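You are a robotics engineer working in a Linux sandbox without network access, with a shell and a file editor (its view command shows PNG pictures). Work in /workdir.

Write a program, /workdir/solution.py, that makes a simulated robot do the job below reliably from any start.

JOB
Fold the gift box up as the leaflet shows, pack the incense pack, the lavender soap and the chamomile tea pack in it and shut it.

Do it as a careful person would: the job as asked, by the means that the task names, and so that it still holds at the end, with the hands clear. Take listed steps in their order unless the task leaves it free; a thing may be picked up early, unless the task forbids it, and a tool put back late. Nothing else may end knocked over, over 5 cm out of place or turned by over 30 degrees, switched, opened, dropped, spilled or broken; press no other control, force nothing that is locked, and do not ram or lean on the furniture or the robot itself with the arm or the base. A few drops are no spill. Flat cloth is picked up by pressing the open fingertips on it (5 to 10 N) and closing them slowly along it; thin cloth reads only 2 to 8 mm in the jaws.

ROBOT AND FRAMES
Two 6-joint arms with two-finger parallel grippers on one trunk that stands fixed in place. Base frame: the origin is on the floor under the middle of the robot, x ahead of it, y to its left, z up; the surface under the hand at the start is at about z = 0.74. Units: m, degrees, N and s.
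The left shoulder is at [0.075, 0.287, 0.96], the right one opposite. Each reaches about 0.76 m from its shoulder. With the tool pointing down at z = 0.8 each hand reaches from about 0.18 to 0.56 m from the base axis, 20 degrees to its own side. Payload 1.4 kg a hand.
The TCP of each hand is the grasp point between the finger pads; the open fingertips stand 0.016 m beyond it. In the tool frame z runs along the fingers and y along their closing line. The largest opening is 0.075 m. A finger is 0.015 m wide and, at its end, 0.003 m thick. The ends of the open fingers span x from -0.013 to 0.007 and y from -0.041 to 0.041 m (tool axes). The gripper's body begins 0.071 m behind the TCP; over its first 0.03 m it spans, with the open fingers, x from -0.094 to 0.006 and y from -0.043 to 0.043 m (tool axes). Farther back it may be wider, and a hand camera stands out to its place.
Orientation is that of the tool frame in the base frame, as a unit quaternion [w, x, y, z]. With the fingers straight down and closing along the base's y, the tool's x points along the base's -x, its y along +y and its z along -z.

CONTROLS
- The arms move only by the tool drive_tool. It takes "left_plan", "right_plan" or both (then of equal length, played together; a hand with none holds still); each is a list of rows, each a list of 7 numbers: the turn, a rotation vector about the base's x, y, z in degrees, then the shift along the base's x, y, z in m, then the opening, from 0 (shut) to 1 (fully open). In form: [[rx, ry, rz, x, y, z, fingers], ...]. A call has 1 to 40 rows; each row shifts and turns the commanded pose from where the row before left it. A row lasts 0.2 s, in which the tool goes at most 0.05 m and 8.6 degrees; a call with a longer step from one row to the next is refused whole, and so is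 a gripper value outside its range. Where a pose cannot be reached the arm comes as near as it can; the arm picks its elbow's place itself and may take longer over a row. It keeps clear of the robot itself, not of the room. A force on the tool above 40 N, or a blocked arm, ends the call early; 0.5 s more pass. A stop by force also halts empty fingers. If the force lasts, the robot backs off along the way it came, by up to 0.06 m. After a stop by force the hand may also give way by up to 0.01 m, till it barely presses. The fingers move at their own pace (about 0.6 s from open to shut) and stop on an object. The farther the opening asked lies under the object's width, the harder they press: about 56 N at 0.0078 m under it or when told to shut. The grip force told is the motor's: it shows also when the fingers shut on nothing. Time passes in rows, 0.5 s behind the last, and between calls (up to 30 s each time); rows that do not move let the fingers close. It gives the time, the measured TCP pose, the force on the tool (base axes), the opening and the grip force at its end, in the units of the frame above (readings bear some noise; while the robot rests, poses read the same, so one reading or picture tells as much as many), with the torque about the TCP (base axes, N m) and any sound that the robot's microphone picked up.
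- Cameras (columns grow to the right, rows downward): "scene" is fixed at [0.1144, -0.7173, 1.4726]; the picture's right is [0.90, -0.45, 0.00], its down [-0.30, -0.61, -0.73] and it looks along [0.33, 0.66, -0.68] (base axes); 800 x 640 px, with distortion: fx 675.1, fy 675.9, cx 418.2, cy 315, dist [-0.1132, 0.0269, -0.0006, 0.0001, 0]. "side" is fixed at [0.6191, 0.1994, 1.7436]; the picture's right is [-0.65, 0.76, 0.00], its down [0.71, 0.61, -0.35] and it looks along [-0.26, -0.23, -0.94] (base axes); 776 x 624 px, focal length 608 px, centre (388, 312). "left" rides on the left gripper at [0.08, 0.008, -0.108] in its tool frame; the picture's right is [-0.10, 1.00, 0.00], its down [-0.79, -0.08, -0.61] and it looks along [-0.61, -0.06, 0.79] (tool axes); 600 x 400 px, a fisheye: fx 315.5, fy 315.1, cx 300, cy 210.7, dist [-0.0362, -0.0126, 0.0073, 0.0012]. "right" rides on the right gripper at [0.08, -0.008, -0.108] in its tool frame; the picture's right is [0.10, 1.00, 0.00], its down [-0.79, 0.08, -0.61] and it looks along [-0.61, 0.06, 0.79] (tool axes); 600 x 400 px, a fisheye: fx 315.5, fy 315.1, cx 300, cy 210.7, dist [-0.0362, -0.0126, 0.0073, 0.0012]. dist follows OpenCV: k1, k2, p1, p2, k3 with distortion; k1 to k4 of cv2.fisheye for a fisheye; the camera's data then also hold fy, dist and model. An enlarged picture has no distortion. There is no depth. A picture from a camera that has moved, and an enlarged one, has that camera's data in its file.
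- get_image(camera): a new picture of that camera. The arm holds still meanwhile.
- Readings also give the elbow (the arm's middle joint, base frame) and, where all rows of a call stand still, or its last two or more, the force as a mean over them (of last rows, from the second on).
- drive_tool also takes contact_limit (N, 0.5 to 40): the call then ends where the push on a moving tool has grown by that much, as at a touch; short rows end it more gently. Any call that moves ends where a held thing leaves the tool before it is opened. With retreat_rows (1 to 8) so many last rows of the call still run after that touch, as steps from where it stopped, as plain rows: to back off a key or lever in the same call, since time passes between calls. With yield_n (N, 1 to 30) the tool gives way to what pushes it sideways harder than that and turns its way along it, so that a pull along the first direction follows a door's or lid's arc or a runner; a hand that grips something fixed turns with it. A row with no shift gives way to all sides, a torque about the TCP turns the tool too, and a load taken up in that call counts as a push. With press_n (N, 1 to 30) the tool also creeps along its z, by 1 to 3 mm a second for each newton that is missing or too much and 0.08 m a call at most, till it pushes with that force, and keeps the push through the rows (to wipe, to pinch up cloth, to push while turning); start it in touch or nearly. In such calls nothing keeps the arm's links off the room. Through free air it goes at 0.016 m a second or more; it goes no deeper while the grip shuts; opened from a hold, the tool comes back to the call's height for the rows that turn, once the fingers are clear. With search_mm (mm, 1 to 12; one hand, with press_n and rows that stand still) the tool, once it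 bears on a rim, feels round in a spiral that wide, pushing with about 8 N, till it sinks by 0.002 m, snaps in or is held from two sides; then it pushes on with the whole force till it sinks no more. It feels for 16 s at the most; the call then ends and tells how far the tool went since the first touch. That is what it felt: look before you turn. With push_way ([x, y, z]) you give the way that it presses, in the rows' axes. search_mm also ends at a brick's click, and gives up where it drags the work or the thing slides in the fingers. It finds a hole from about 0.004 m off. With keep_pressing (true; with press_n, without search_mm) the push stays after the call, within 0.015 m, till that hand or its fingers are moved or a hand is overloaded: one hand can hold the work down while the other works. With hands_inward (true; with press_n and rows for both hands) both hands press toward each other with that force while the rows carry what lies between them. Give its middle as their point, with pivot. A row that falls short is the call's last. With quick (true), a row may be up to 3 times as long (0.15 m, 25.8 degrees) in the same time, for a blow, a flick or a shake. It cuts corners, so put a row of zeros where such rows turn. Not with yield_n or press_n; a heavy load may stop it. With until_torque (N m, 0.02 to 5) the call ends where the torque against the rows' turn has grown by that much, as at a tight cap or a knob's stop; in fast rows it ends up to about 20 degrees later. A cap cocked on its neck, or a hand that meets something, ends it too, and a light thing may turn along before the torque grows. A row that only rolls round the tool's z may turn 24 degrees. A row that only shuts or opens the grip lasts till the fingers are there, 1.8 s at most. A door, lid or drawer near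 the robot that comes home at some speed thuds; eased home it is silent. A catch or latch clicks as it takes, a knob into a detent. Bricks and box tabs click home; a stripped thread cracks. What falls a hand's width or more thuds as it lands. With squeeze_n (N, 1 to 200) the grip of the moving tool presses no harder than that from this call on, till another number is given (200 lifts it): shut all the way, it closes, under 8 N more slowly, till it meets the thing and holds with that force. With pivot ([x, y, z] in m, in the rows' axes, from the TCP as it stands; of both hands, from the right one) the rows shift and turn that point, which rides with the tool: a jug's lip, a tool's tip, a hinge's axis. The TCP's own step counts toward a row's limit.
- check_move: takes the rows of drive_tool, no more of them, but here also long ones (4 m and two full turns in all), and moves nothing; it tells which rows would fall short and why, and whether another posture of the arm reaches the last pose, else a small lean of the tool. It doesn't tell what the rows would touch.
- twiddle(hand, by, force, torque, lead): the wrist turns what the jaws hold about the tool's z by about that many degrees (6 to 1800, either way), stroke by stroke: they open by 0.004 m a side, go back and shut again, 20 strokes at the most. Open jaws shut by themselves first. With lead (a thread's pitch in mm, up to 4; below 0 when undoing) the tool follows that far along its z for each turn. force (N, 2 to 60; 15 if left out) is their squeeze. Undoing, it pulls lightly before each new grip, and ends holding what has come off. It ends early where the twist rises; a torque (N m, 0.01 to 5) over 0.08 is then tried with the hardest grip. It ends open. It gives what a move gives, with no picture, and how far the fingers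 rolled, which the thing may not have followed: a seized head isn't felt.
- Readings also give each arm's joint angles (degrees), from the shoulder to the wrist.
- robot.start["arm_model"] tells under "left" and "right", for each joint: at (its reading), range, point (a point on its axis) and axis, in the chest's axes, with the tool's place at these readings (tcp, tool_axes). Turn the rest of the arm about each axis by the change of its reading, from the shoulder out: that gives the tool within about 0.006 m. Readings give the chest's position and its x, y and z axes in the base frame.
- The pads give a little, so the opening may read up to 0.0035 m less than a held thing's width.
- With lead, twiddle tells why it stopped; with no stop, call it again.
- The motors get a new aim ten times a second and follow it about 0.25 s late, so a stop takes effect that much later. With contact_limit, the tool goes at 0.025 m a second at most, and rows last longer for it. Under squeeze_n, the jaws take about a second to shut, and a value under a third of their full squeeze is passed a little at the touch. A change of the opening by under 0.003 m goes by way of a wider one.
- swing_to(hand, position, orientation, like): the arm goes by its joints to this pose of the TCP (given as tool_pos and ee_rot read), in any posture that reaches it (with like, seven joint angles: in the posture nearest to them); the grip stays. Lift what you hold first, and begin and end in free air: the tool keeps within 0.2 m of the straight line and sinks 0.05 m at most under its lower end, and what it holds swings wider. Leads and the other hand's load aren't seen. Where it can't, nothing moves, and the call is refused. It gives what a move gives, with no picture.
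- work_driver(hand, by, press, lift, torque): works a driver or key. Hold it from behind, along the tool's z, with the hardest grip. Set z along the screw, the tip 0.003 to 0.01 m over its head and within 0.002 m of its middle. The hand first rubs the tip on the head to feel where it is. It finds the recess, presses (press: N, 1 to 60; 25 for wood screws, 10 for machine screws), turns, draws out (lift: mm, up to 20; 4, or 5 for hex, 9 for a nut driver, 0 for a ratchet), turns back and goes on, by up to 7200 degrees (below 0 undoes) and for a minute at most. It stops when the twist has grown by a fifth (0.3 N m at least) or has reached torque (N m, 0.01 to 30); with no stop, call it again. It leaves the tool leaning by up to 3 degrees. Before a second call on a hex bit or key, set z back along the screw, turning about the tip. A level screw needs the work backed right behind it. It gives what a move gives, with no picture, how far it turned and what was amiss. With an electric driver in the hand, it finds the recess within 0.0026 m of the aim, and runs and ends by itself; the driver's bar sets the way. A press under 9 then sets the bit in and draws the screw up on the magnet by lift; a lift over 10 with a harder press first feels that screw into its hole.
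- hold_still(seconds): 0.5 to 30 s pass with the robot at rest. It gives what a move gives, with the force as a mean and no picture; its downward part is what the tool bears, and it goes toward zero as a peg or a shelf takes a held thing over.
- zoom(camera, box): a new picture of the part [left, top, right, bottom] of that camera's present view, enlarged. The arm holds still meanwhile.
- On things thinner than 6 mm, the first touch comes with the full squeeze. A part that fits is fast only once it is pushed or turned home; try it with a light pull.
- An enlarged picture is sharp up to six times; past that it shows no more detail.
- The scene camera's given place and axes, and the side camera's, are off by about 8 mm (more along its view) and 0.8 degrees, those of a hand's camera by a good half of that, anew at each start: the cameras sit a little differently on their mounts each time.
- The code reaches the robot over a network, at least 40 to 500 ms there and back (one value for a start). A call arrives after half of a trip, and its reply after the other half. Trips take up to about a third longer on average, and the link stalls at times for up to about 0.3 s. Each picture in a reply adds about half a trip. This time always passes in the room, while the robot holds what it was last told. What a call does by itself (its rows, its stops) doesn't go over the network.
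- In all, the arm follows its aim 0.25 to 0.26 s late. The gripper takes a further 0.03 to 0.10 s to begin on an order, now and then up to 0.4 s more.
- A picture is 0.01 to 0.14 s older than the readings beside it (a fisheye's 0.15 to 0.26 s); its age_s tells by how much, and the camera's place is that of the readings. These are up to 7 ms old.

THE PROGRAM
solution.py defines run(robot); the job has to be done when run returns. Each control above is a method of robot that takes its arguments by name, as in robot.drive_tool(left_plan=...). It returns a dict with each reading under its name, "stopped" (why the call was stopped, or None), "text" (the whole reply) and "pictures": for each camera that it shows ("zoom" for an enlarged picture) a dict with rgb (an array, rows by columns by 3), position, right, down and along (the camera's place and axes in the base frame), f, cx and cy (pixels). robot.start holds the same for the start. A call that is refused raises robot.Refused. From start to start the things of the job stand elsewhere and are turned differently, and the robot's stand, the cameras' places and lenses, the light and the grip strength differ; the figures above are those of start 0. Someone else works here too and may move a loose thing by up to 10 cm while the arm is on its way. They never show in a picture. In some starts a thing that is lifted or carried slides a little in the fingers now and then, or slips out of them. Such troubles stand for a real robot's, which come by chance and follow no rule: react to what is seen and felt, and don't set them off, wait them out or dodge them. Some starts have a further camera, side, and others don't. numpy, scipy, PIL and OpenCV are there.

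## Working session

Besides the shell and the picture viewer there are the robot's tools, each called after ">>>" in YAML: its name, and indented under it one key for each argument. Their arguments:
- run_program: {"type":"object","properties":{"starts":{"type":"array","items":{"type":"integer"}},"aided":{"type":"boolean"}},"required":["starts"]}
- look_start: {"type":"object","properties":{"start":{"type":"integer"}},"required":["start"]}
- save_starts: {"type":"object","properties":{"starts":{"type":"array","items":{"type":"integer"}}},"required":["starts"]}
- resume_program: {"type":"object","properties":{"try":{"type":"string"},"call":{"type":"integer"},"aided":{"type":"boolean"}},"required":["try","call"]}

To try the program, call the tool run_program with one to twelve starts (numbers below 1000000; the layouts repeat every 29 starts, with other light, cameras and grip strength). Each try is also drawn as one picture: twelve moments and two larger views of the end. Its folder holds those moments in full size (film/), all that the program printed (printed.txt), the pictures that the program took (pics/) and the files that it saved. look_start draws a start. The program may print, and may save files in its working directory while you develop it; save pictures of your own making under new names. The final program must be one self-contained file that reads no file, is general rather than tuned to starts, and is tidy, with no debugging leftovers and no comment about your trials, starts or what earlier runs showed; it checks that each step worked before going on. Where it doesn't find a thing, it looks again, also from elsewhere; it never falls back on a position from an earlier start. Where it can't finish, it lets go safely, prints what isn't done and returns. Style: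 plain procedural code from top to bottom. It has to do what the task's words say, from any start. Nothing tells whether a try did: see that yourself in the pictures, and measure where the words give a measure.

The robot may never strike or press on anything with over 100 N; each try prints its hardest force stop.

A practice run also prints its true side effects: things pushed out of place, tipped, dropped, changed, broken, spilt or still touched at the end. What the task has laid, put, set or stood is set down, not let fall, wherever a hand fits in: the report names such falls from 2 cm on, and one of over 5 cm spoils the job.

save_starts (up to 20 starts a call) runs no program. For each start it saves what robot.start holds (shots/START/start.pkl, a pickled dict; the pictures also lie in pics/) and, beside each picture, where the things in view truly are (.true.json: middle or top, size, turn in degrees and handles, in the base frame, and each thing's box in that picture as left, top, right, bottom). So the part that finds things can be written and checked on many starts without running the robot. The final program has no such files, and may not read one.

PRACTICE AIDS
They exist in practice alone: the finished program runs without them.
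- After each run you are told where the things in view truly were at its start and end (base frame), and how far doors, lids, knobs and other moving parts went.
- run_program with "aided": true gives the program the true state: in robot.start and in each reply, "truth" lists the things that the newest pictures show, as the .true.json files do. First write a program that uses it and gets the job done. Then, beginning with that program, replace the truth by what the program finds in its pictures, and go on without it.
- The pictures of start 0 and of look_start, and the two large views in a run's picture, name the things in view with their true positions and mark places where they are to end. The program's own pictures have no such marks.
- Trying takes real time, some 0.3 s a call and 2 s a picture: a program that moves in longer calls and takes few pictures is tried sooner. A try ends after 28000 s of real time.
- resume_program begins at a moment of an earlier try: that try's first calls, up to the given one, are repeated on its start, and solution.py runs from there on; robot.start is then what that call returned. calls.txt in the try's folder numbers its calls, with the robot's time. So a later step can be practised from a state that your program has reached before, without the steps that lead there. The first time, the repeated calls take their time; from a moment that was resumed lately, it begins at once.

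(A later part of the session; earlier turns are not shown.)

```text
truly, at the end (base frame, m): gift box middle [0.383, -0.046, 0.741], turned 10.0 degrees; incense pack middle [0.376, 0.007, 0.753], turned 9.0 degrees; gift box inside top [0.383, -0.045, 0.743], turned 10.0 degrees; lavender soap middle [0.425, -0.057, 0.753], turned -80.0 degrees; chamomile tea pack middle [0.35, -0.07, 0.753], turned 100.0 degrees; gift box left front ear middle [0.335, -0.134, 0.766], turned to 89.6 degrees (shut 90.0, open 0.0); gift box wall top middle [0.397, -0.124, 0.79], turned to 79.5 degrees (shut 90.0, open 0.0); gift box front wall middle [0.397, -0.127, 0.766], turned to 89.5 degrees (shut 90.0, open 0.0); gift box inner wall middle [0.396, -0.12, 0.767], turned to 99.5 degrees (shut 90.0, open 0.0); gift box lid flap middle [0.395, -0.116, 0.764], turned to 85.0 degrees (shut 90.0, open 0.0); gift box left side middle [0.293, -0.062, 0.766], turned to 89.9 degrees (shut 90.0, open 0.0); gift box left lid wing middle [0.296, -0.057, 0.768], turned to 87.8 degrees (shut 90.0, open 0.0); gift box right front ear middle [0.458, -0.113, 0.766], turned to 89.6 degrees (shut 90.0, open 0.0); gift box lid middle [0.382, -0.04, 0.787], turned to 94.7 degrees (shut 90.0, open 0.0); gift box back wall middle [0.369, 0.035, 0.766], turned to 87.5 degrees (shut 90.0, open 0.0); gift box left back ear middle [0.306, 0.02, 0.766], turned to 89.4 degrees (shut 90.0, open 0.0)
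truly, parts that move: gift box front wall turns from 90 (shut) to 0 (open) degrees: -0 at the start, -3.8 to 90.6 on the way, 89.5 at the end; gift box wall top turns from 90 (shut) to 0 (open) degrees: -0 at the start, -0.2 to 98.2 on the way, 79.5 at the end; gift box inner wall turns from 90 (shut) to 0 (open) degrees: 0 at the start, -0.1 to 109.7 on the way, 99.5 at the end; gift box right front ear turns from 90 (shut) to 0 (open) degrees: -0 at the start, -42.4 to 149.1 on the way, 89.6 at the end; gift box right side turns from 90 (shut) to 0 (open) degrees: 0 at the start, 0 to 151.6 on the way, 90 at the end; gift box left front ear turns from 90 (shut) to 0 (open) degrees: -0 at the start, -27.8 to 149.1 on the way, 89.6 at the end; gift box left side turns from 90 (shut) to 0 (open) degrees: 0 at the start, 0 to 148 on the way, 89.9 at the end; gift box back wall turns from 90 (shut) to 0 (open) degrees: -0 at the start, -2.4 to 90.5 on the way, 87.5 at the end
The gift box is folded, packed and shut.

start 427: the program ran to its end; ended at 1071 s after 566 calls; force stops 0; side effects: none; picture: runs/086_start427/film.png
truly, at the start (base frame, m): gift box middle [0.376, -0.166, 0.741], turned 5.0 degrees; incense pack middle [0.49, -0.442, 0.75], turned -140.0 degrees; gift box inside top [0.375, -0.165, 0.743], turned 5.0 degrees; lavender soap middle [0.218, 0.161, 0.75], turned -43.0 degrees; chamomile tea pack middle [0.486, 0.199, 0.75], turned -113.0 degrees; gift box left lid wing middle [0.251, 0.032, 0.741], turned to 0.0 degrees (shut 90.0, open 0.0); gift box left side middle [0.26, -0.177, 0.741], turned to 0.0 degrees (shut 90.0, open 0.0); gift box front wall middle [0.385, -0.272, 0.741], turned to -0.0 degrees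 (shut 90.0, open 0.0); gift box left front ear middle [0.27, -0.284, 0.741], turned to -0.0 degrees (shut 90.0, open 0.0); gift box lid middle [0.357, 0.039, 0.741], turned to 0.0 degrees (shut 90.0, open 0.0); gift box wall top middle [0.388, -0.299, 0.741], turned to -0.0 degrees (shut 90.0, open 0.0); gift box lid flap middle [0.348, 0.135, 0.741], turned to 0.0 degrees (shut 90.0, open 0.0); gift box inner wall middle [0.39, -0.326, 0.741], turned to 0.0 degrees (shut 90.0, open 0.0); gift box left back ear middle [0.251, -0.072, 0.741], turned to 0.0 degrees (shut 90.0, open 0.0); gift box back wall middle [0.366, -0.061, 0.741], turned to -0.0 degrees (shut 90.0, open 0.0); gift box right side middle [0.491, -0.156, 0.741], turned to 0.0 degrees (shut 90.0, open 0.0)
truly, at the end (base frame, m): gift box middle [0.38, -0.045, 0.741], turned 10.0 degrees; gift box inside top [0.38, -0.043, 0.743], turned 10.0 degrees; lavender soap middle [0.423, -0.05, 0.753], turned -78.0 degrees; chamomile tea pack middle [0.35, -0.063, 0.753], turned 101.0 degrees; gift box left front ear middle [0.333, -0.133, 0.766], turned to 89.6 degrees (shut 90.0, open 0.0); gift box wall top middle [0.394, -0.122, 0.79], turned to 80.4 degrees (shut 90.0, open 0.0); gift box front wall middle [0.395, -0.125, 0.766], turned to 89.5 degrees (shut 90.0, open 0.0); gift box inner wall middle [0.393, -0.118, 0.767], turned to 98.6 degrees (shut 90.0, open 0.0); gift box lid flap middle [0.393, -0.114, 0.765], turned to 85.2 degrees (shut 90.0, open 0.0); gift box left side middle [0.29, -0.061, 0.766], turned to 89.6 degrees (shut 90.0, open 0.0); gift box left lid wing middle [0.293, -0.056, 0.768], turned to 87.8 degrees (shut 90.0, open 0.0); gift box lid middle [0.379, -0.038, 0.787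], turned to 94.5 degrees (shut 90.0, open 0.0); gift box back wall middle [0.365, 0.037, 0.766], turned to 87.5 degrees (shut 90.0, open 0.0); gift box left back ear middle [0.302, 0.021, 0.766], turned to 89.4 degrees (shut 90.0, open 0.0); gift box right back ear middle [0.429, 0.044, 0.766], turned to 89.4 degrees (shut 90.0, open 0.0); gift box right side middle [0.47, -0.028, 0.766], turned to 89.6 degrees (shut 90.0, open 0.0)
truly, parts that move: gift box left lid wing turns from 90 (shut) to 0 (open) degrees: 0 at the start, -0.4 to 150.5 on the way, 87.8 at the end; gift box left side turns from 90 (shut) to 0 (open) degrees: 0 at the start, 0 to 147.1 on the way, 89.6 at the end; gift box front wall turns from 90 (shut) to 0 (open) degrees: -0 at the start, -0.5 to 90.6 on the way, 89.5 at the end; gift box left front ear turns from 90 (shut) to 0 (open) degrees: -0 at the start, -26.2 to 147.7 on the way, 89.6 at the end; gift box lid turns from 90 (shut) to 0 (open) degrees: 0 at the start, -0.9 to 94.5 on the way, 94.5 at the end; gift box wall top turns from 90 (shut) to 0 (open) degrees: -0 at the start, -0.1 to 98 on the way, 80.4 at the end; gift box lid flap turns from 90 (shut) to 0 (open) degrees: 0 at the start, -17.8 to 124 on the way, 85.2 at the end; gift box inner wall turns from 90 (shut) to 0 (open) degrees: 0 at the start, 0 to 106.6 on the way, 98.6 at the end
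The gift box is folded, packed and shut.

start 428: the program ran to its end; ended at 1273 s after 592 calls; force stops 0; side effects: none; picture: runs/086_start428/film.png
truly, at the start (base frame, m): gift box middle [0.458, -0.212, 0.741], turned 12.0 degrees; incense pack middle [0.618, -0.462, 0.75], turned -139.0 degrees; gift box inside top [0.457, -0.21, 0.743], turned 12.0 degrees; lavender soap middle [0.507, 0.185, 0.75], turned -79.0 degrees; chamomile tea pack middle [0.307, 0.206, 0.75], turned -26.0 degrees; gift box left lid wing middle [0.312, -0.028, 0.741], turned to 0.0 degrees (shut 90.0, open 0.0); gift box lid flap middle [0.396, 0.084, 0.741], turned to 0.0 degrees (shut 90.0, open 0.0); gift box lid middle [0.416, -0.01, 0.741], turned to 0.0 degrees (shut 90.0, open 0.0); gift box left back ear middle [0.323, -0.132, 0.741], turned to 0.0 degrees (shut 90.0, open 0.0); gift box left side middle [0.344, -0.235, 0.741], turned to 0.0 degrees (shut 90.0, open 0.0); gift box left front ear middle [0.366, -0.341, 0.741], turned to -0.0 degrees (shut 90.0, open 0.0); gift box back wall middle [0.436, -0.108, 0.741], turned to -0.0 degrees (shut 90.0, open 0.0); gift box right lid wing middle [0.518, 0.015, 0.741], turned to 0.0 degrees (shut 90.0, open 0.0); gift box front wall middle [0.479, -0.315, 0.741], turned to -0.0 degrees (shut 90.0, open 0.0); gift box wall top middle [0.485, -0.342, 0.741], turned to -0.0 degrees (shut 90.0, open 0.0); gift box inner wall middle [0.49, -0.369, 0.741], turned to 0.0 degrees (shut 90.0, open 0.0)
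truly, at the end (base frame, m): gift box middle [0.383, -0.042, 0.741], turned 9.0 degrees; incense pack middle [0.374, 0.012, 0.753], turned -171.0 degrees; gift box inside top [0.383, -0.04, 0.743], turned 9.0 degrees; lavender soap middle [0.423, -0.051, 0.753], turned -81.0 degrees; chamomile tea pack middle [0.349, -0.06, 0.753], turned -81.0 degrees; gift box left front ear middle [0.334, -0.129, 0.766], turned to 89.6 degrees (shut 90.0, open 0.0); gift box wall top middle [0.396, -0.119, 0.79], turned to 80.5 degrees (shut 90.0, open 0.0); gift box front wall middle [0.396, -0.122, 0.766], turned to 89.5 degrees (shut 90.0, open 0.0); gift box inner wall middle [0.395, -0.115, 0.767], turned to 98.5 degrees (shut 90.0, open 0.0); gift box lid flap middle [0.394, -0.111, 0.764], turned to 85.0 degrees (shut 90.0, open 0.0); gift box left side middle [0.292, -0.057, 0.766], turned to 89.8 degrees (shut 90.0, open 0.0); gift box left lid wing middle [0.296, -0.051, 0.768], turned to 88.5 degrees (shut 90.0, open 0.0); gift box right front ear middle [0.457, -0.109, 0.766], turned to 89.6 degrees (shut 90.0, open 0.0); gift box back wall middle [0.369, 0.04, 0.766], turned to 87.5 degrees (shut 90.0, open 0.0); gift box lid middle [0.382, -0.035, 0.787], turned to 94.7 degrees (shut 90.0, open 0.0); gift box left back ear middle [0.306, 0.025, 0.766], turned to 89.4 degrees (shut 90.0, open 0.0)
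truly, parts that move: gift box left lid wing turns from 90 (shut) to 0 (open) degrees: 0 at the start, 0 to 151.6 on the way, 88.5 at the end; gift box lid flap turns from 90 (shut) to 0 (open) degrees: 0 at the start, -19 to 122.8 on the way, 85 at the end; gift box lid turns from 90 (shut) to 0 (open) degrees: 0 at the start, -0.9 to 94.7 on the way, 94.7 at the end; gift box left back ear turns from 90 (shut) to 0 (open) degrees: 0 at the start, -27.8 to 149.1 on the way, 89.4 at the end; gift box left side turns from 90 (shut) to 0 (open) degrees: 0 at the start, 0 to 147.8 on the way, 89.8 at the end; gift box left front ear turns from 90 (shut) to 0 (open) degrees: -0 at the start, -27.8 to 147.7 on the way, 89.6 at the end; gift box back wall turns from 90 (shut) to 0 (open) degrees: -0 at the start, -1.5 to 87.5 on the way, 87.5 at the end; gift box right lid wing turns from 90 (shut) to 0 (open) degrees: 0 at the start, -0.3 to 153.7 on the way, 87.8 at the end
The gift box is folded, packed and shut.

start 429: the program ran to its end; ended at 1268 s after 694 calls; force stops 0; side effects: none; picture: runs/086_start429/film.png
truly, at the start (base frame, m): gift box middle [0.269, -0.062, 0.741], turned 2.0 degrees; incense pack middle [0.452, -0.314, 0.75], turned -166.0 degrees; gift box inside top [0.269, -0.06, 0.743], turned 2.0 degrees; lavender soap middle [0.555, 0.333, 0.75], turned 156.0 degrees; chamomile tea pack middle [0.348, 0.349, 0.75], turned 85.0 degrees; gift box front wall middle [0.272, -0.168, 0.741], turned to -0.0 degrees (shut 90.0, open 0.0); gift box left side middle [0.153, -0.065, 0.741], turned to 0.0 degrees (shut 90.0, open 0.0); gift box wall top middle [0.273, -0.195, 0.741], turned to -0.0 degrees (shut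 90.0, open 0.0); gift box right side middle [0.385, -0.059, 0.741], turned to 0.0 degrees (shut 90.0, open 0.0); gift box back wall middle [0.266, 0.044, 0.741], turned to -0.0 degrees (shut 90.0, open 0.0); gift box lid middle [0.263, 0.144, 0.741], turned to 0.0 degrees (shut 90.0, open 0.0); gift box left front ear middle [0.156, -0.173, 0.741], turned to -0.0 degrees (shut 90.0, open 0.0); gift box inner wall middle [0.273, -0.222, 0.741], turned to 0.0 degrees (shut 90.0, open 0.0); gift box right lid wing middle [0.368, 0.15, 0.741], turned to 0.0 degrees (shut 90.0, open 0.0); gift box right front ear middle [0.387, -0.166, 0.741], turned to -0.0 degrees (shut 90.0, open 0.0); gift box left back ear middle [0.151, 0.04, 0.741], turned to 0.0 degrees (shut 90.0, open 0.0)
truly, at the end (base frame, m): gift box middle [0.381, -0.044, 0.741], turned 13.0 degrees; incense pack middle [0.371, 0.01, 0.753], turned -167.0 degrees; chamomile tea pack middle [0.349, -0.069, 0.753], turned -77.0 degrees; gift box left front ear middle [0.338, -0.135, 0.766], turned to 89.6 degrees (shut 90.0, open 0.0); gift box wall top middle [0.399, -0.121, 0.79], turned to 81.3 degrees (shut 90.0, open 0.0); gift box front wall middle [0.4, -0.124, 0.766], turned to 89.5 degrees (shut 90.0, open 0.0); gift box inner wall middle [0.398, -0.117, 0.767], turned to 97.7 degrees (shut 90.0, open 0.0); gift box lid flap middle [0.397, -0.113, 0.764], turned to 85.2 degrees (shut 90.0, open 0.0); gift box left side middle [0.292, -0.065, 0.766], turned to 89.6 degrees (shut 90.0, open 0.0); gift box left lid wing middle [0.295, -0.06, 0.768], turned to 88.5 degrees (shut 90.0, open 0.0); gift box lid middle [0.379, -0.037, 0.787], turned to 94.6 degrees (shut 90.0, open 0.0); gift box back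 wall middle [0.362, 0.036, 0.766], turned to 87.5 degrees (shut 90.0, open 0.0); gift box right back ear middle [0.426, 0.047, 0.766], turned to 89.4 degrees (shut 90.0, open 0.0); gift box right lid wing middle [0.465, -0.02, 0.768], turned to 88.8 degrees (shut 90.0, open 0.0); gift box right side middle [0.47, -0.024, 0.766], turned to 89.6 degrees (shut 90.0, open 0.0); teal t-shirt middle [0.309, -0.722, 0.789]
truly, parts that move: gift box front wall turns from 90 (shut) to 0 (open) degrees: -0 at the start, -3.4 to 90.6 on the way, 89.5 at the end; gift box left side turns from 90 (shut) to 0 (open) degrees: 0 at the start, 0 to 148.1 on the way, 89.6 at the end; gift box wall top turns from 90 (shut) to 0 (open) degrees: -0 at the start, -0.1 to 97.9 on the way, 81.3 at the end; gift box right side turns from 90 (shut) to 0 (open) degrees: 0 at the start, 0 to 149.4 on the way, 89.6 at the end; gift box back wall turns from 90 (shut) to 0 (open) degrees: -0 at the start, -2.3 to 90.5 on the way, 87.5 at the end; gift box lid turns from 90 (shut) to 0 (open) degrees: 0 at the start, -1 to 94.6 on the way, 94.6 at the end; gift box left front ear turns from 90 (shut) to 0 (open) degrees: -0 at the start, -27.8 to 148.3 on the way, 89.6 at the end; gift box inner wall turns from 90 (shut) to 0 (open) degrees: 0 at the start, 0 to 106.8 on the way, 97.7 at the end
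fold the far side up: the arm cannot follow its path
fold the far side up: the arm cannot follow its path
fold the far side up: the arm cannot follow its path
fold the far side up: the arm cannot follow its path
The gift box is folded, packed and shut.

start 431: the program ran to its end; ended at 1046 s after 543 calls; force stops 0; side effects: none; picture: runs/086_start431/film.png
truly, at the start (base frame, m): gift box middle [0.403, -0.077, 0.741], turned 18.0 degrees; incense pack middle [0.377, -0.357, 0.75], turned -10.0 degrees; gift box inside top [0.402, -0.075, 0.743], turned 18.0 degrees; lavender soap middle [0.478, 0.25, 0.75], turned -9.0 degrees; chamomile tea pack middle [0.303, 0.353, 0.75], turned 136.0 degrees; gift box lid middle [0.338, 0.12, 0.741], turned to 0.0 degrees (shut 90.0, open 0.0); gift box lid flap middle [0.309, 0.211, 0.741], turned to 0.0 degrees (shut 90.0, open 0.0); gift box right lid wing middle [0.438, 0.155, 0.741], turned to 0.0 degrees (shut 90.0, open 0.0); gift box back wall middle [0.37, 0.024, 0.741], turned to -0.0 degrees (shut 90.0, open 0.0); gift box left lid wing middle [0.237, 0.09, 0.741], turned to 0.0 degrees (shut 90.0, open 0.0); gift box right back ear middle [0.48, 0.059, 0.741], turned to 0.0 degrees (shut 90.0, open 0.0); gift box left side middle [0.293, -0.113, 0.741], turned to 0.0 degrees (shut 90.0, open 0.0); gift box left front ear middle [0.326, -0.215, 0.741], turned to -0.0 degrees (shut 90.0, open 0.0); gift box left back ear middle [0.26, -0.012, 0.741], turned to 0.0 degrees (shut 90.0, open 0.0); gift box front wall middle [0.435, -0.177, 0.741], turned to -0.0 degrees (shut 90.0, open 0.0); gift box wall top middle [0.444, -0.203, 0.741], turned to -0.0 degrees (shut 90.0,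 open 0.0)
truly, at the end (base frame, m): gift box middle [0.377, -0.044, 0.741], turned 11.0 degrees; incense pack middle [0.366, 0.009, 0.753], turned 10.0 degrees; gift box inside top [0.376, -0.042, 0.743], turned 11.0 degrees; lavender soap middle [0.416, -0.051, 0.753], turned -80.0 degrees; chamomile tea pack middle [0.344, -0.066, 0.753], turned 101.0 degrees; gift box left front ear middle [0.33, -0.133, 0.766], turned to 89.6 degrees (shut 90.0, open 0.0); gift box wall top middle [0.391, -0.121, 0.79], turned to 80.2 degrees (shut 90.0, open 0.0); gift box front wall middle [0.392, -0.125, 0.766], turned to 89.5 degrees (shut 90.0, open 0.0); gift box inner wall middle [0.39, -0.118, 0.767], turned to 98.9 degrees (shut 90.0, open 0.0); gift box lid flap middle [0.39, -0.113, 0.764], turned to 85.0 degrees (shut 90.0, open 0.0); gift box left side middle [0.287, -0.061, 0.766], turned to 89.8 degrees (shut 90.0, open 0.0); gift box left lid wing middle [0.29, -0.056, 0.768], turned to 88.0 degrees (shut 90.0, open 0.0); gift box right front ear middle [0.452, -0.11, 0.766], turned to 89.6 degrees (shut 90.0, open 0.0); gift box lid middle [0.375, -0.037, 0.787], turned to 94.7 degrees (shut 90.0, open 0.0); gift box back wall middle [0.361, 0.037, 0.766], turned to 87.5 degrees (shut 90.0, open 0.0); gift box left back ear middle [0.299, 0.021, 0.766], turned to 89.4 degrees (shut 90.0, open 0.0)
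truly, parts that move: gift box lid turns from 90 (shut) to 0 (open) degrees: 0 at the start, -0.7 to 94.7 on the way, 94.7 at the end; gift box lid flap turns from 90 (shut) to 0 (open) degrees: 0 at the start, -19.9 to 124 on the way, 85 at the end; gift box right lid wing turns from 90 (shut) to 0 (open) degrees: 0 at the start, 0 to 152.2 on the way, 88 at the end; gift box back wall turns from 90 (shut) to 0 (open) degrees: -0 at the start, -3 to 90.2 on the way, 87.5 at the end; gift box left lid wing turns from 90 (shut) to 0 (open) degrees: 0 at the start, 0 to 150.5 on the way, 88 at the end; gift box right back ear turns from 90 (shut) to 0 (open) degrees: 0 at the start, -34.4 to 148.7 on the way, 89.4 at the end; gift box left side turns from 90 (shut) to 0 (open) degrees: 0 at the start, 0 to 146.9 on the way, 89.8 at the end; gift box left front ear turns from 90 (shut) to 0 (open) degrees: -0 at the start, -25.4 to 148.6 on the way, 89.6 at the end
The gift box is folded, packed and shut.

start 433: the program ran to its end; ended at 1113 s after 572 calls; force stops 0; side effects: none; picture: runs/086_start433/film.png
truly, at the start (base frame, m): gift box middle [0.345, -0.106, 0.741], turned -6.0 degrees; incense pack middle [0.466, -0.383, 0.75], turned 25.0 degrees; gift box inside top [0.345, -0.104, 0.743], turned -6.0 degrees; lavender soap middle [0.568, 0.289, 0.75], turned 73.0 degrees; chamomile tea pack middle [0.39, 0.339, 0.75], turned -132.0 degrees; gift box left lid wing middle [0.261, 0.113, 0.741], turned to 0.0 degrees (shut 90.0, open 0.0); gift box lid middle [0.366, 0.1, 0.741], turned to 0.0 degrees (shut 90.0, open 0.0); gift box lid flap middle [0.375, 0.195, 0.741], turned to 0.0 degrees (shut 90.0, open 0.0);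 gift box back wall middle [0.356, 0.0, 0.741], turned to -0.0 degrees (shut 90.0, open 0.0); gift box left back ear middle [0.241, 0.01, 0.741], turned to 0.0 degrees (shut 90.0, open 0.0); gift box right lid wing middle [0.471, 0.092, 0.741], turned to 0.0 degrees (shut 90.0, open 0.0); gift box left side middle [0.23, -0.094, 0.741], turned to 0.0 degrees (shut 90.0, open 0.0); gift box left front ear middle [0.22, -0.201, 0.741], turned to -0.0 degrees (shut 90.0, open 0.0); gift box right back ear middle [0.471, -0.012, 0.741], turned to 0.0 degrees (shut 90.0, open 0.0); gift box front wall middle [0.335, -0.211, 0.741], turned to -0.0 degrees (shut 90.0, open 0.0); gift box wall top middle [0.332, -0.238, 0.741], turned to -0.0 degrees (shut 90.0, open 0.0)
truly, at the end (base frame, m): gift box middle [0.388, -0.047, 0.741], turned 9.0 degrees; incense pack middle [0.381, 0.008, 0.753], turned 9.0 degrees; gift box inside top [0.387, -0.045, 0.743], turned 9.0 degrees; lavender soap middle [0.428, -0.057, 0.753], turned -81.0 degrees; chamomile tea pack middle [0.353, -0.066, 0.753], turned 98.0 degrees; gift box left front ear middle [0.338, -0.134, 0.766], turned to 89.6 degrees (shut 90.0, open 0.0); gift box wall top middle [0.4, -0.124, 0.79], turned to 79.7 degrees (shut 90.0, open 0.0); gift box front wall middle [0.401, -0.128, 0.766], turned to 89.5 degrees (shut 90.0, open 0.0); gift box inner wall middle [0.399, -0.121, 0.767], turned to 99.3 degrees (shut 90.0, open 0.0); gift box lid flap middle [0.399, -0.116, 0.763], turned to 84.8 degrees (shut 90.0, open 0.0); gift box left side middle [0.297, -0.061, 0.766], turned to 89.7 degrees (shut 90.0, open 0.0); gift box left lid wing middle [0.301, -0.056, 0.768], turned to 88.8 degrees (shut 90.0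, open 0.0); gift box right front ear middle [0.462, -0.115, 0.766], turned to 89.6 degrees (shut 90.0, open 0.0); gift box lid middle [0.387, -0.04, 0.786], turned to 94.9 degrees (shut 90.0, open 0.0); gift box back wall middle [0.375, 0.035, 0.766], turned to 87.5 degrees (shut 90.0, open 0.0); gift box left back ear middle [0.312, 0.021, 0.766], turned to 89.4 degrees (shut 90.0, open 0.0)
truly, parts that move: gift box left lid wing turns from 90 (shut) to 0 (open) degrees: 0 at the start, 0 to 151.2 on the way, 88.8 at the end; gift box lid turns from 90 (shut) to 0 (open) degrees: 0 at the start, -1 to 94.9 on the way, 94.9 at the end; gift box lid flap turns from 90 (shut) to 0 (open) degrees: 0 at the start, -18.8 to 124.1 on the way, 84.8 at the end; gift box back wall turns from 90 (shut) to 0 (open) degrees: -0 at the start, -1.5 to 90.5 on the way, 87.5 at the end; gift box left back ear turns from 90 (shut) to 0 (open) degrees: 0 at the start, -27.8 to 148.3 on the way, 89.4 at the end; gift box right lid wing turns from 90 (shut) to 0 (open) degrees: 0 at the start, -1.3 to 153.3 on the way, 87.8 at the end; gift box left side turns from 90 (shut) to 0 (open) degrees: 0 at the start, 0 to 147.7 on the way, 89.7 at the end; gift box left front ear turns from 90 (shut) to 0 (open) degrees: -0 at the start, -27.8 to 149.1 on the way, 89.6 at the end
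The gift box is folded, packed and shut.

start 434: the program ran to its end; ended at 1087 s after 595 calls; force stops 0; side effects: none; picture: runs/086_start434/film.png
truly, at the start (base frame, m): gift box middle [0.346, -0.13, 0.741], turned 3.0 degrees; incense pack middle [0.525, -0.192, 0.75], turned -111.0 degrees; gift box inside top [0.345, -0.128, 0.743], turned 3.0 degrees; lavender soap middle [0.474, 0.297, 0.75], turned -164.0 degrees; chamomile tea pack middle [0.348, 0.265, 0.75], turned 75.0 degrees; gift box lid flap middle [0.33, 0.172, 0.741], turned to 0.0 degrees (shut 90.0, open 0.0); gift box left side middle [0.23, -0.136, 0.741], turned to 0.0 degrees (shut 90.0, open 0.0); gift box back wall middle [0.34, -0.024, 0.741], turned to -0.0 degrees (shut 90.0, open 0.0); gift box lid middle [0.335, 0.076, 0.741], turned to 0.0 degrees (shut 90.0, open 0.0); gift box left back ear middle [0.225, -0.031, 0.741], turned to 0.0 degrees (shut 90.0, open 0.0); gift box front wall middle [0.351, -0.235, 0.741], turned to -0.0 degrees (shut 90.0, open 0.0); gift box right lid wing middle [0.44, 0.085, 0.741], turned to 0.0 degrees (shut 90.0, open 0.0); gift box right side middle [0.461, -0.124, 0.741], turned to 0.0 degrees (shut 90.0, open 0.0); gift box left front ear middle [0.236, -0.243, 0.741], turned to -0.0 degrees (shut 90.0, open 0.0); gift box wall top middle [0.352, -0.263, 0.741], turned to -0.0 degrees (shut 90.0, open 0.0); gift box right back ear middle [0.455, -0.019, 0.741], turned to 0.0 degrees (shut 90.0, open 0.0)
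truly, at the end (base frame, m): gift box middle [0.384, -0.036, 0.741], turned 12.0 degrees; gift box inside top [0.384, -0.034, 0.743], turned 12.0 degrees; lavender soap middle [0.427, -0.047, 0.753], turned 102.0 degrees; chamomile tea pack middle [0.353, -0.06, 0.753], turned -78.0 degrees; gift box left front ear middle [0.339, -0.126, 0.766], turned to 89.6 degrees (shut 90.0, open 0.0); gift box wall top middle [0.401, -0.113, 0.79], turned to 80.2 degrees (shut 90.0, open 0.0); gift box front wall middle [0.401, -0.116, 0.766], turned to 89.5 degrees (shut 90.0, open 0.0); gift box inner wall middle [0.4, -0.109, 0.767], turned to 98.8 degrees (shut 90.0, open 0.0); gift box lid flap middle [0.399, -0.105, 0.765], turned to 85.3 degrees (shut 90.0, open 0.0); gift box left side middle [0.295, -0.055, 0.766], turned to 89.6 degrees (shut 90.0, open 0.0); gift box left lid wing middle [0.298, -0.049, 0.768], turned to 88.4 degrees (shut 90.0, open 0.0); gift box right front ear middle [0.462, -0.1, 0.766], turned to 89.6 degrees (shut 90.0, open 0.0); gift box lid middle [0.383, -0.029, 0.787], turned to 94.5 degrees (shut 90.0, open 0.0); gift box back wall middle [0.367, 0.045, 0.766], turned to 87.5 degrees (shut 90.0, open 0.0); gift box left back ear middle [0.305, 0.027, 0.766], turned to 89.4 degrees (shut 90.0, open 0.0); gift box right back ear middle [0.431, 0.054, 0.766], turned to 89.4 degrees (shut 90.0, open 0.0)
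truly, parts that move: gift box lid flap turns from 90 (shut) to 0 (open) degrees: 0 at the start, -17.8 to 122.2 on the way, 85.3 at the end; gift box left side turns from 90 (shut) to 0 (open) degrees: 0 at the start, 0 to 146.7 on the way, 89.6 at the end; gift box back wall turns from 90 (shut) to 0 (open) degrees: -0 at the start, -2.2 to 90.2 on the way, 87.5 at the end; gift box lid turns from 90 (shut) to 0 (open) degrees: 0 at the start, -0.9 to 94.5 on the way, 94.5 at the end; gift box left back ear turns from 90 (shut) to 0 (open) degrees: 0 at the start, -25.4 to 148 on the way, 89.4 at the end; gift box front wall turns from 90 (shut) to 0 (open) degrees: -0 at the start, -3.4 to 90.6 on the way, 89.5 at the end; gift box right lid wing turns from 90 (shut) to 0 (open) degrees: 0 at the start, -0.5 to 153.9 on the way, 87.8 at the end; gift box right side turns from 90 (shut) to 0 (open) degrees: 0 at the start, -0.2 to 149.7 on the way, 89.6 at the end
The gift box is folded, packed and shut.
```

```bash
cd /workdir && cmp solution.py w/solution_086.py && echo same; for s in 422 427 429 434; do echo == $s; ls runs/086_start$s; ls runs/086_start$s/film; ls runs/086_start$s/pics | wc -l; cat runs/086_start$s/printed.txt; done; cat tools/V
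```

```text
same
== 422
calls.txt
film
film.png
pics
printed.txt
solution.py
00_0s.png
01_45s.png
02_98s.png
03_150s.png
04_215s.png
05_296s.png
06_458s.png
07_644s.png
08_797s.png
09_935s.png
10_1162s.png
11_1324s.png
196
fold and lock the front wall: the front wall did not rise
The gift box is folded, packed and shut.
== 427
calls.txt
film
film.png
pics
printed.txt
solution.py
00_0s.png
01_43s.png
02_85s.png
03_114s.png
04_172s.png
05_245s.png
06_353s.png
07_494s.png
08_689s.png
09_807s.png
10_947s.png
11_1071s.png
172
The gift box is folded, packed and shut.
== 429
calls.txt
film
film.png
pics
printed.txt
solution.py
00_0s.png
01_39s.png
02_89s.png
03_131s.png
04_210s.png
05_302s.png
06_460s.png
07_635s.png
08_782s.png
09_915s.png
10_1131s.png
11_1268s.png
236
fold the far side up: the arm cannot follow its path
fold the far side up: the arm cannot follow its path
fold the far side up: the arm cannot follow its path
fold the far side up: the arm cannot follow its path
The gift box is folded, packed and shut.
== 434
calls.txt
film
film.png
pics
printed.txt
solution.py
00_0s.png
01_41s.png
02_82s.png
03_120s.png
04_171s.png
05_242s.png
06_372s.png
07_520s.png
08_680s.png
09_798s.png
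10_933s.png
11_1087s.png
182
The gift box is folded, packed and shut.
#!/usr/bin/env python3
# tools/V RUN idx... : overlay sheet of logged views -> v/a.jpg
exec(open('/workdir/tools/off.py').read())
ims=[]
for a in sys.argv[1:]:
    if '_' in a: L=load(a)
    else: ims.append(overlay(L[int(a)]))
sheet(ims,2 if len(ims)<5 else 3)
```

View /workdir/runs/086_start429/film.png

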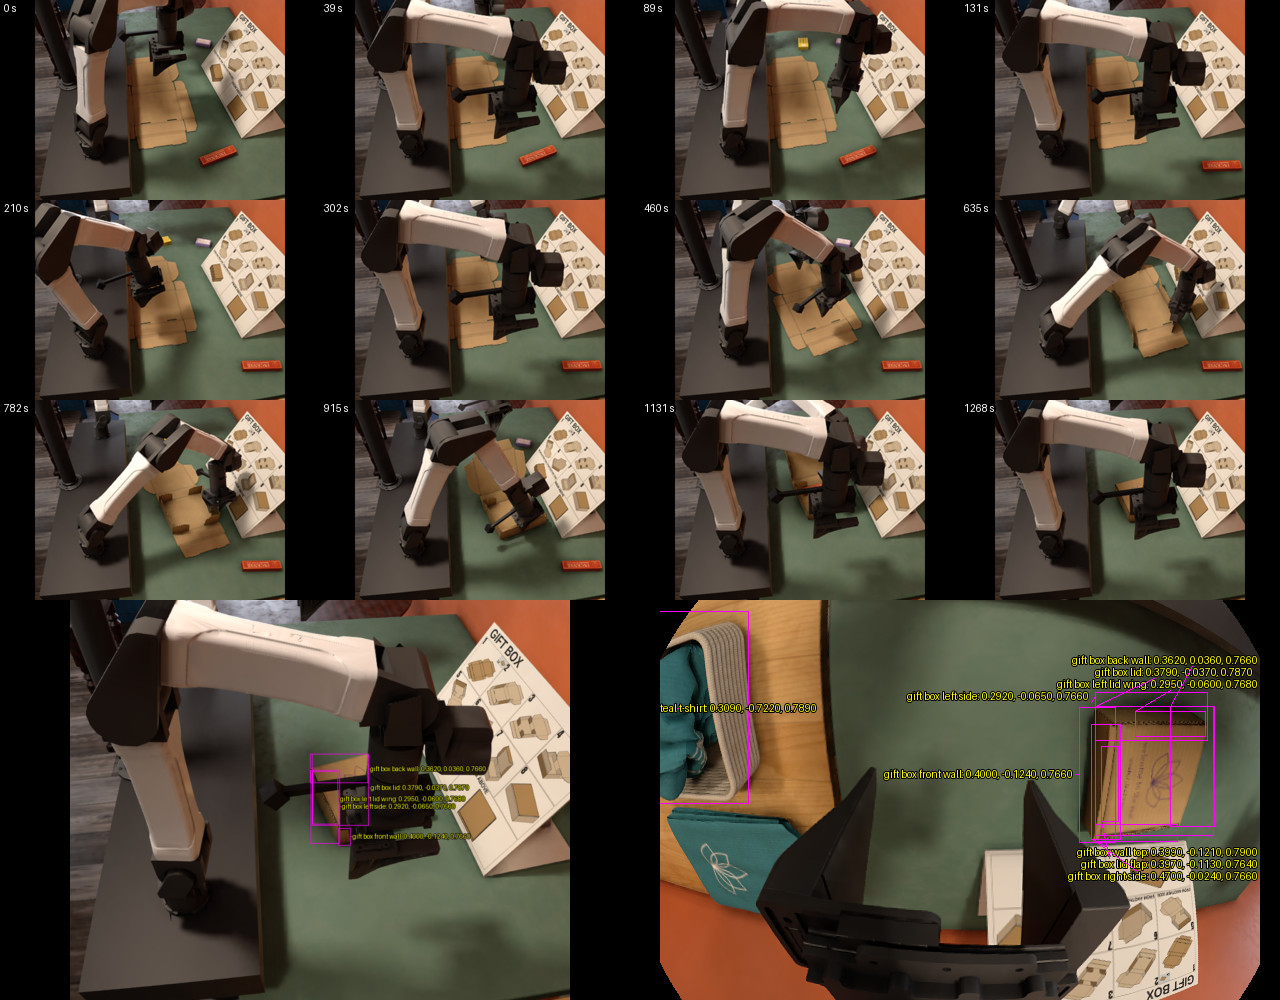

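```bash
cd /workdir && for s in 422 427 429 434; do echo == $s; ls runs/086_start$s/pics/*.png | xargs -n1 basename | tail -22 | tr '\n' ' '; echo; done; sed -n '/^def run/,$p' solution.py; grep -n "cannot follow its path" solution.py
```

```text
== 422
569_right.png 573_right.png 576_right.png 583_right.png 586_right.png 593_right.png 595_right.png 599_left.png 602_left.png 608_left.png 611_left.png 619_left.png 621_left.png 625_left.png 628_left.png 634_left.png 639_left.png 649_left.png 651_left.png 655_right.png 658_left.png 682_left.png 
== 427
503_right.png 508_right.png 511_right.png 518_right.png 521_right.png 530_right.png 532_right.png 537_right.png 540_right.png 547_right.png 550_right.png 558_right.png 560_right.png 565_left.png 568_left.png 574_left.png 577_left.png 585_left.png 587_left.png 591_right.png 595_left.png 619_left.png 
== 429
638_right.png 642_right.png 645_right.png 652_right.png 656_right.png 665_right.png 667_right.png 671_left.png 674_left.png 681_left.png 684_left.png 692_left.png 694_left.png 699_left.png 702_left.png 710_left.png 713_left.png 720_left.png 722_left.png 726_right.png 730_left.png 754_left.png 
== 434
540_right.png 544_right.png 551_right.png 553_right.png 557_left.png 560_left.png 563_left.png 570_left.png 573_left.png 583_left.png 585_left.png 589_left.png 592_left.png 595_left.png 598_left.png 605_left.png 609_left.png 618_left.png 620_left.png 624_right.png 627_left.png 651_left.png 
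def run(robot):
    link.robot, link.reply, link.clicks = robot, robot.start, 0
    take_stock(1)
    place_box(0, 0, 0)
    box.angles = dict.fromkeys(PANELS, 0)
    steps = [('find the blank', find_blank),
             *((f'clear the {name} out of the way', park, name) for name in ITEMS),
             ('fold the far side up', fold_side, 1),
             ('fold the near side up', fold_side, -1),
             ('fold the ears in', fold_ears),
             ('fold and lock the front wall', fold_front_wall),
             ('raise the back wall', raise_back_wall),
             ('fold the near wing', fold_wing, -1),
             ('fold the far wing', fold_wing, 1),
             ('fold the flap', fold_flap),
             ('set the box down for packing', set_box_down),
             *((f'pack the {name}', pack, name) for name in ITEMS),
             ('shut the lid', shut_lid)]
    for number, step in enumerate(steps):
        if not carry_out(*step):
            print('Not done:', '; '.join(title for title, *_ in steps[number:]))
            carry_out('let go', let_go)
            return
    print('The gift box is folded, packed and shut.')
704:        check(breaks < 4, 'the arm cannot follow its path')
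```

```bash
cd /workdir && head -c 1500 runs/086_start429/calls.txt; echo; wc -l runs/086_start429/calls.txt; awk '{print substr($0,1,110)}' runs/086_start429/calls.txt | sed -n '215,400p' | awk 'NR%1==0' | cut -c1-90 | head -200
```

```text
1 2.8 s drive_tool
2 3.9 s hold_still
3 4.0 s get_image
4 5.2 s hold_still
5 5.3 s get_image
6 8.8 s drive_tool
7 9.9 s hold_still
8 10.0 s get_image
9 11.2 s hold_still
10 11.3 s get_image
11 13.1 s drive_tool
12 21.4 s drive_tool
13 22.4 s hold_still
14 22.5 s get_image
15 25.5 s drive_tool
16 26.6 s hold_still
17 26.6 s get_image
18 29.2 s drive_tool
19 30.3 s hold_still
20 30.4 s get_image
21 33.5 s drive_tool
22 34.6 s hold_still
23 34.6 s get_image
24 37.7 s drive_tool
25 38.8 s hold_still
26 38.9 s get_image
27 41.6 s drive_tool
28 42.7 s hold_still
29 42.8 s get_image
30 46.1 s drive_tool
31 50.1 s drive_tool
32 51.1 s hold_still
33 51.2 s get_image
34 54.1 s drive_tool
35 55.2 s hold_still
36 55.3 s get_image
37 57.8 s drive_tool
38 58.8 s hold_still
39 58.9 s get_image
40 62.0 s drive_tool
41 63.1 s hold_still
42 63.2 s get_image
43 66.3 s drive_tool
44 67.4 s hold_still
45 67.5 s get_image
46 70.2 s drive_tool
47 71.4 s hold_still
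48 71.5 s get_image
49 74.8 s drive_tool
50 77.8 s drive_tool
51 78.9 s hold_still
52 79.0 s get_image
53 83.5 s drive_tool
54 86.6 s drive_tool
55 87.7 s hold_still
56 87.7 s get_image
57 89.0 s hold_still
58 89.0 s get_image
59 92.5 s drive_tool
60 93.6 s hold_still
61 93.8 s get_image
62 95.0 s hold_still
63 95.1 s get_image
64 96.8 s drive_tool
65 101.0 s drive_tool
66 102.1 s hold_still
67 102.2 s get_image
68 103.9 s drive_tool
69 105.0 s hold_still
70 105.1 s get_image
71 106.3 s drive_tool
72 107.3 s drive_tool
73 108.9 s drive_to
694 runs/086_start429/calls.txt
215 361.4 s drive_tool
216 364.8 s drive_tool
217 367.6 s drive_tool
218 368.7 s hold_still
219 368.8 s get_image
220 370.0 s hold_still
221 370.1 s get_image
222 373.6 s drive_tool
223 374.7 s hold_still
224 374.8 s get_image
225 376.0 s hold_still
226 376.1 s get_image
227 377.8 s drive_tool
228 383.1 s drive_tool
229 384.2 s hold_still
230 384.5 s get_image
231 389.0 s drive_tool
232 393.4 s drive_tool
233 394.5 s hold_still
234 394.6 s get_image
235 399.5 s drive_tool
236 400.6 s hold_still
237 400.7 s get_image
238 404.4 s drive_tool
239 405.5 s hold_still
240 405.6 s get_image
241 408.3 s drive_tool
242 409.1 s drive_tool
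243 409.9 s drive_tool
244 412.9 s drive_tool
245 414.5 s drive_tool
246 416.9 s drive_tool
247 418.5 s drive_tool
248 419.6 s hold_still
249 419.6 s get_image
250 421.3 s drive_tool
251 422.4 s hold_still
252 422.5 s get_image
253 427.2 s drive_tool
254 428.4 s drive_tool
255 430.8 s drive_tool
256 432.0 s drive_tool
257 434.4 s drive_tool
258 435.4 s drive_tool
259 436.4 s hold_still
260 436.5 s get_image
261 441.2 s drive_tool
262 442.3 s hold_still
263 442.4 s get_image
264 446.4 s drive_tool
265 447.8 s drive_tool
266 449.2 s drive_tool
267 450.4 s drive_tool
268 452.6 s drive_tool
269 456.2 s drive_tool
270 457.3 s hold_still
271 457.5 s get_image
272 459.8 s drive_tool
273 462.8 s drive_tool
274 465.4 s drive_tool
275 466.5 s hold_still
276 466.6 s get_image
277 468.0 s drive_tool
278 468.9 s drive_tool
279 470.0 s drive_tool
280 471.1 s hold_still
281 471.1 s get_image
282 472.4 s drive_tool
283 473.4 s drive_tool
284 474.4 s drive_tool
285 476.0 s drive_tool
286 477.4 s drive_tool
287 478.4 s drive_tool
288 479.4 s drive_tool
289 480.4 s drive_tool
290 481.5 s hold_still
291 481.6 s get_image
292 482.8 s drive_tool
293 483.8 s drive_tool
294 484.8 s drive_tool
295 486.4 s drive_tool
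296 488.2 s drive_tool
297 492.0 s drive_tool
298 494.4 s drive_tool
299 495.5 s hold_still
300 495.6 s get_image
301 496.9 s drive_tool
302 498.3 s drive_tool
303 500.3 s drive_tool
304 501.5 s drive_tool
305 504.7 s drive_tool
306 505.8 s hold_still
307 505.9 s get_image
308 507.5 s drive_tool
309 508.9 s drive_tool
310 509.7 s drive_tool
311 510.7 s drive_tool
312 511.8 s drive_tool
313 512.8 s drive_tool
314 513.8 s drive_tool
315 514.8 s drive_tool
316 516.0 s drive_tool
317 526.6 s hold_still
318 529.8 s drive_tool
319 531.8 s drive_tool
320 533.2 s drive_tool
321 535.0 s drive_tool
322 536.1 s hold_still
323 536.1 s get_image
324 538.2 s drive_tool
325 539.8 s drive_tool
326 542.0 s drive_tool
327 543.1 s hold_still
328 543.2 s get_image
329 544.5 s drive_tool
330 545.5 s drive_tool
331 546.5 s drive_tool
332 547.6 s hold_still
333 547.7 s get_image
334 548.9 s drive_tool
335 549.9 s drive_tool
336 550.9 s drive_tool
337 552.3 s drive_tool
338 553.7 s drive_tool
339 554.8 s drive_tool
340 555.9 s hold_still
341 556.0 s get_image
342 557.3 s drive_tool
343 558.7 s drive_tool
344 560.6 s drive_tool
345 564.5 s drive_tool
346 567.4 s drive_tool
347 568.5 s hold_still
348 568.5 s get_image
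349 569.8 s drive_tool
350 571.2 s drive_tool
351 572.6 s drive_tool
352 574.2 s drive_tool
353 575.6 s drive_tool
354 579.5 s drive_tool
355 580.6 s hold_still
356 580.7 s get_image
357 582.9 s drive_tool
358 585.1 s drive_tool
359 585.9 s drive_tool
360 586.8 s drive_tool
361 587.8 s drive_tool
362 588.9 s drive_tool
363 589.9 s drive_tool
364 591.1 s drive_tool
365 592.1 s drive_tool
366 602.7 s hold_still
367 605.9 s drive_tool
368 607.5 s drive_tool
369 608.9 s drive_tool
370 610.7 s drive_tool
371 611.8 s hold_still
372 611.8 s get_image
373 615.9 s drive_tool
374 617.5 s drive_tool
375 619.0 s drive_tool
376 620.0 s drive_tool
377 625.6 s drive_tool
378 626.7 s hold_still
379 626.8 s get_image
380 628.5 s drive_tool
381 630.5 s drive_tool
382 631.3 s drive_tool
383 632.5 s drive_tool
384 633.7 s drive_tool
385 634.9 s drive_tool
386 636.1 s drive_tool
387 637.3 s drive_tool
388 638.5 s drive_tool
389 639.7 s drive_tool
390 640.9 s drive_tool
391 649.4 s hold_still
392 652.0 s drive_tool
393 653.4 s drive_tool
394 654.6 s drive_tool
395 658.2 s drive_tool
396 659.3 s hold_still
397 659.4 s get_image
398 661.0 s drive_tool
399 662.8 s drive_tool
400 663.6 s drive_tool
```

```bash
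cd /workdir && python3 - <<'E'
import glob,os
from PIL import Image, ImageDraw
runs=[418,420,421,422,424,425,427,428,429,431,433,434]
W,H=450,300
sheet=Image.new('RGB',(W*3,H*4))
for i,s in enumerate(runs):
    fs=sorted(glob.glob(f'runs/086_start{s}/pics/*.png'))
    f=fs[-3]
    im=Image.open(f).convert('RGB').resize((W,H))
    ImageDraw.Draw(im).text((4,4),f'{s} {os.path.basename(f)}',fill=(255,255,0))
    sheet.paste(im,(W*(i%3),H*(i//3)))
sheet.save('v/packed.jpg',quality=88)
for i,s in enumerate(runs):
    fs=sorted(glob.glob(f'runs/086_start{s}/pics/*.png'))
    f=fs[-1]
    im=Image.open(f).convert('RGB').resize((W,H))
    ImageDraw.Draw(im).text((4,4),f'{s} {os.path.basename(f)}',fill=(255,255,0))
    sheet.paste(im,(W*(i%3),H*(i//3)))
sheet.save('v/shut.jpg',quality=88)
E
sed -n 660,760p solution.py
```

```text
def sink(hand, point, force):
    """How far the command must lie below this point of the box frame for the soft arm to press on it with that force."""
    return force * norm((box.origin + box.axes @ point - shoulder(hand))[:2]) ** 2 / 1.05e5


# ---------------------------------------------------------------- moving

def between(a, b, speed=30, spin=7):
    shift, vector = b.p - a.p, turn_of(b.R @ a.R.T)
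    count = int(max(1, np.ceil(norm(shift) / speed - 1e-6), np.ceil(norm(vector) / spin - 1e-6)))
    return [Pose(a.p + shift * f, turn(vector * f) @ a.R, a.grip + (b.grip - a.grip) * f if b.grip else 0)
            for f in np.arange(1, count + 1) / count]


def row(a, b):
    M = reflection()
    return [*map(float, M @ turn_of(b.R @ a.R.T) * link.mirror), *map(float, M @ (b.p - a.p) / 1000), float(min(b.grip / 75, 1))]


def drive(paths, jolts=0, **options):
    """Plays the hands' paths, one pose a row. A call that breaks off harmlessly is taken up again, and so many
    stops by force as `jolts` allows."""
    breaks = 0
    while any(paths.values()):
        count = min(40, max(map(len, paths.values())))
        plans = {}
        for hand, path in paths.items():
            path += [path[-1] if path else arms[hand].command] * (count - len(path))
            plans[real(hand) + '_plan'] = [row(a, b) for a, b in zip([arms[hand].command] + path, path[:count])]
        reply = call('drive_tool', **plans, **options)
        stop = reply['stopped'] or ''
        short = [hand for hand in paths if re.search(f'^{real(hand)}.*reach', reply['text'], re.MULTILINE)]
        stopped_row = re.search(r'row (\d+)', stop)
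        done = min(int(stopped_row[1]), count) if stopped_row else count
        for hand, arm in arms.items():
            if hand in paths:
                arm.command, paths[hand] = paths[hand][done - 1], paths[hand][done:]
            if stop or hand in short:
                goal, arm.command = arm.command, arm.read._replace(grip=arm.command.grip)
                if hand in paths and (stop or paths[hand] or norm(goal.p - arm.read.p) > (15 if breaks else 6)):
                    paths[hand] = between(arm.command, goal) + paths[hand] + [(paths[hand] or [goal])[-1]]
        breaks += bool(stop or short)
        jolts -= bool(stop) and 'left the tool' not in stop
        check(jolts >= 0, 'the arm met something')
        check(breaks < 4, 'the arm cannot follow its path')


def move(speed=30, spin=7, linger=1, jolts=0, **ways):
    """Takes each hand that is named through its poses, which are given in the box frame."""
    paths = {}
    for hand, poses in ways.items():
        path, (shift, R) = [arms[hand].command], arms[hand].error
        for pose in map(to_base, poses):
            path += between(path[-1], as_read(hand, Pose(pose.p - shift, R.T @ pose.R, pose.grip)), speed, spin)
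        paths[hand] = path[1:] + path[-1:] * linger
    drive(paths, jolts)


def go(hand, *poses, **pace):
    move(**{hand: poses}, **pace)


def nudge(hand, shift, **pace):
    go(hand, shifted(commanded(hand), shift), **pace)


def jaws(hand, opening, squeeze=200):
    """Opens or shuts the fingers, and gives the width at which they stand."""
    drive({hand: [arms[hand].command._replace(grip=opening)] * (3 if opening else 5)}, jolts=2, squeeze_n=squeeze)
    return arms[hand].read.grip


def settle(hand, pose, near, rounds=3):
    """Corrects the command until the soft arm has truly come to this pose."""
    for _ in range(rounds):
        now, command = measured(hand), commanded(hand)
        shift, R = pose.p - now.p, pose.R @ now.R.T
        if norm(shift) < near and norm(turn_of(R)) < 1:
            return
        go(hand, Pose(command.p + shift, R @ command.R, pose.grip))


def within_reach(hand, pose):
    """This pose (base frame), moved toward or away from the shoulder, or else also set upright, as far as the arm needs it."""
    out = (pose.p - shoulder(hand)) * [1, 1, 0]
    steps = sorted((step for step in range(-400, 200, 10) if norm(out) + step > 220), key=abs)
    poses = (Pose(pose.p + step * unit(out), R, pose.grip) for R in (pose.R, aim(heading(pose.R[:, 0]), -10)) for step in steps)
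    return next((near for near in poses if joint_margin(hand, near) > 8), pose)


def off_stand(hand, pose, gap=0):
    """This pose (base frame), moved ahead as far as it takes to leave that gap to the robot's stand."""
    return shifted(pose, max(0, gap - stand_gap(hand, pose)) * X)


def travel(hand, goal):
    """To a pose (box frame) over the top of everything; the wrist turns by way of its middle position."""
    arms[hand].error = NO_ERROR
    start, end = (within_reach(hand, pose._replace(p=np.r_[pose.p[:2], max(pose.p[2], HIGH)]))
                  for pose in map(to_base, (commanded(hand), goal)))
    middle = (start.p + end.p) / 2
```

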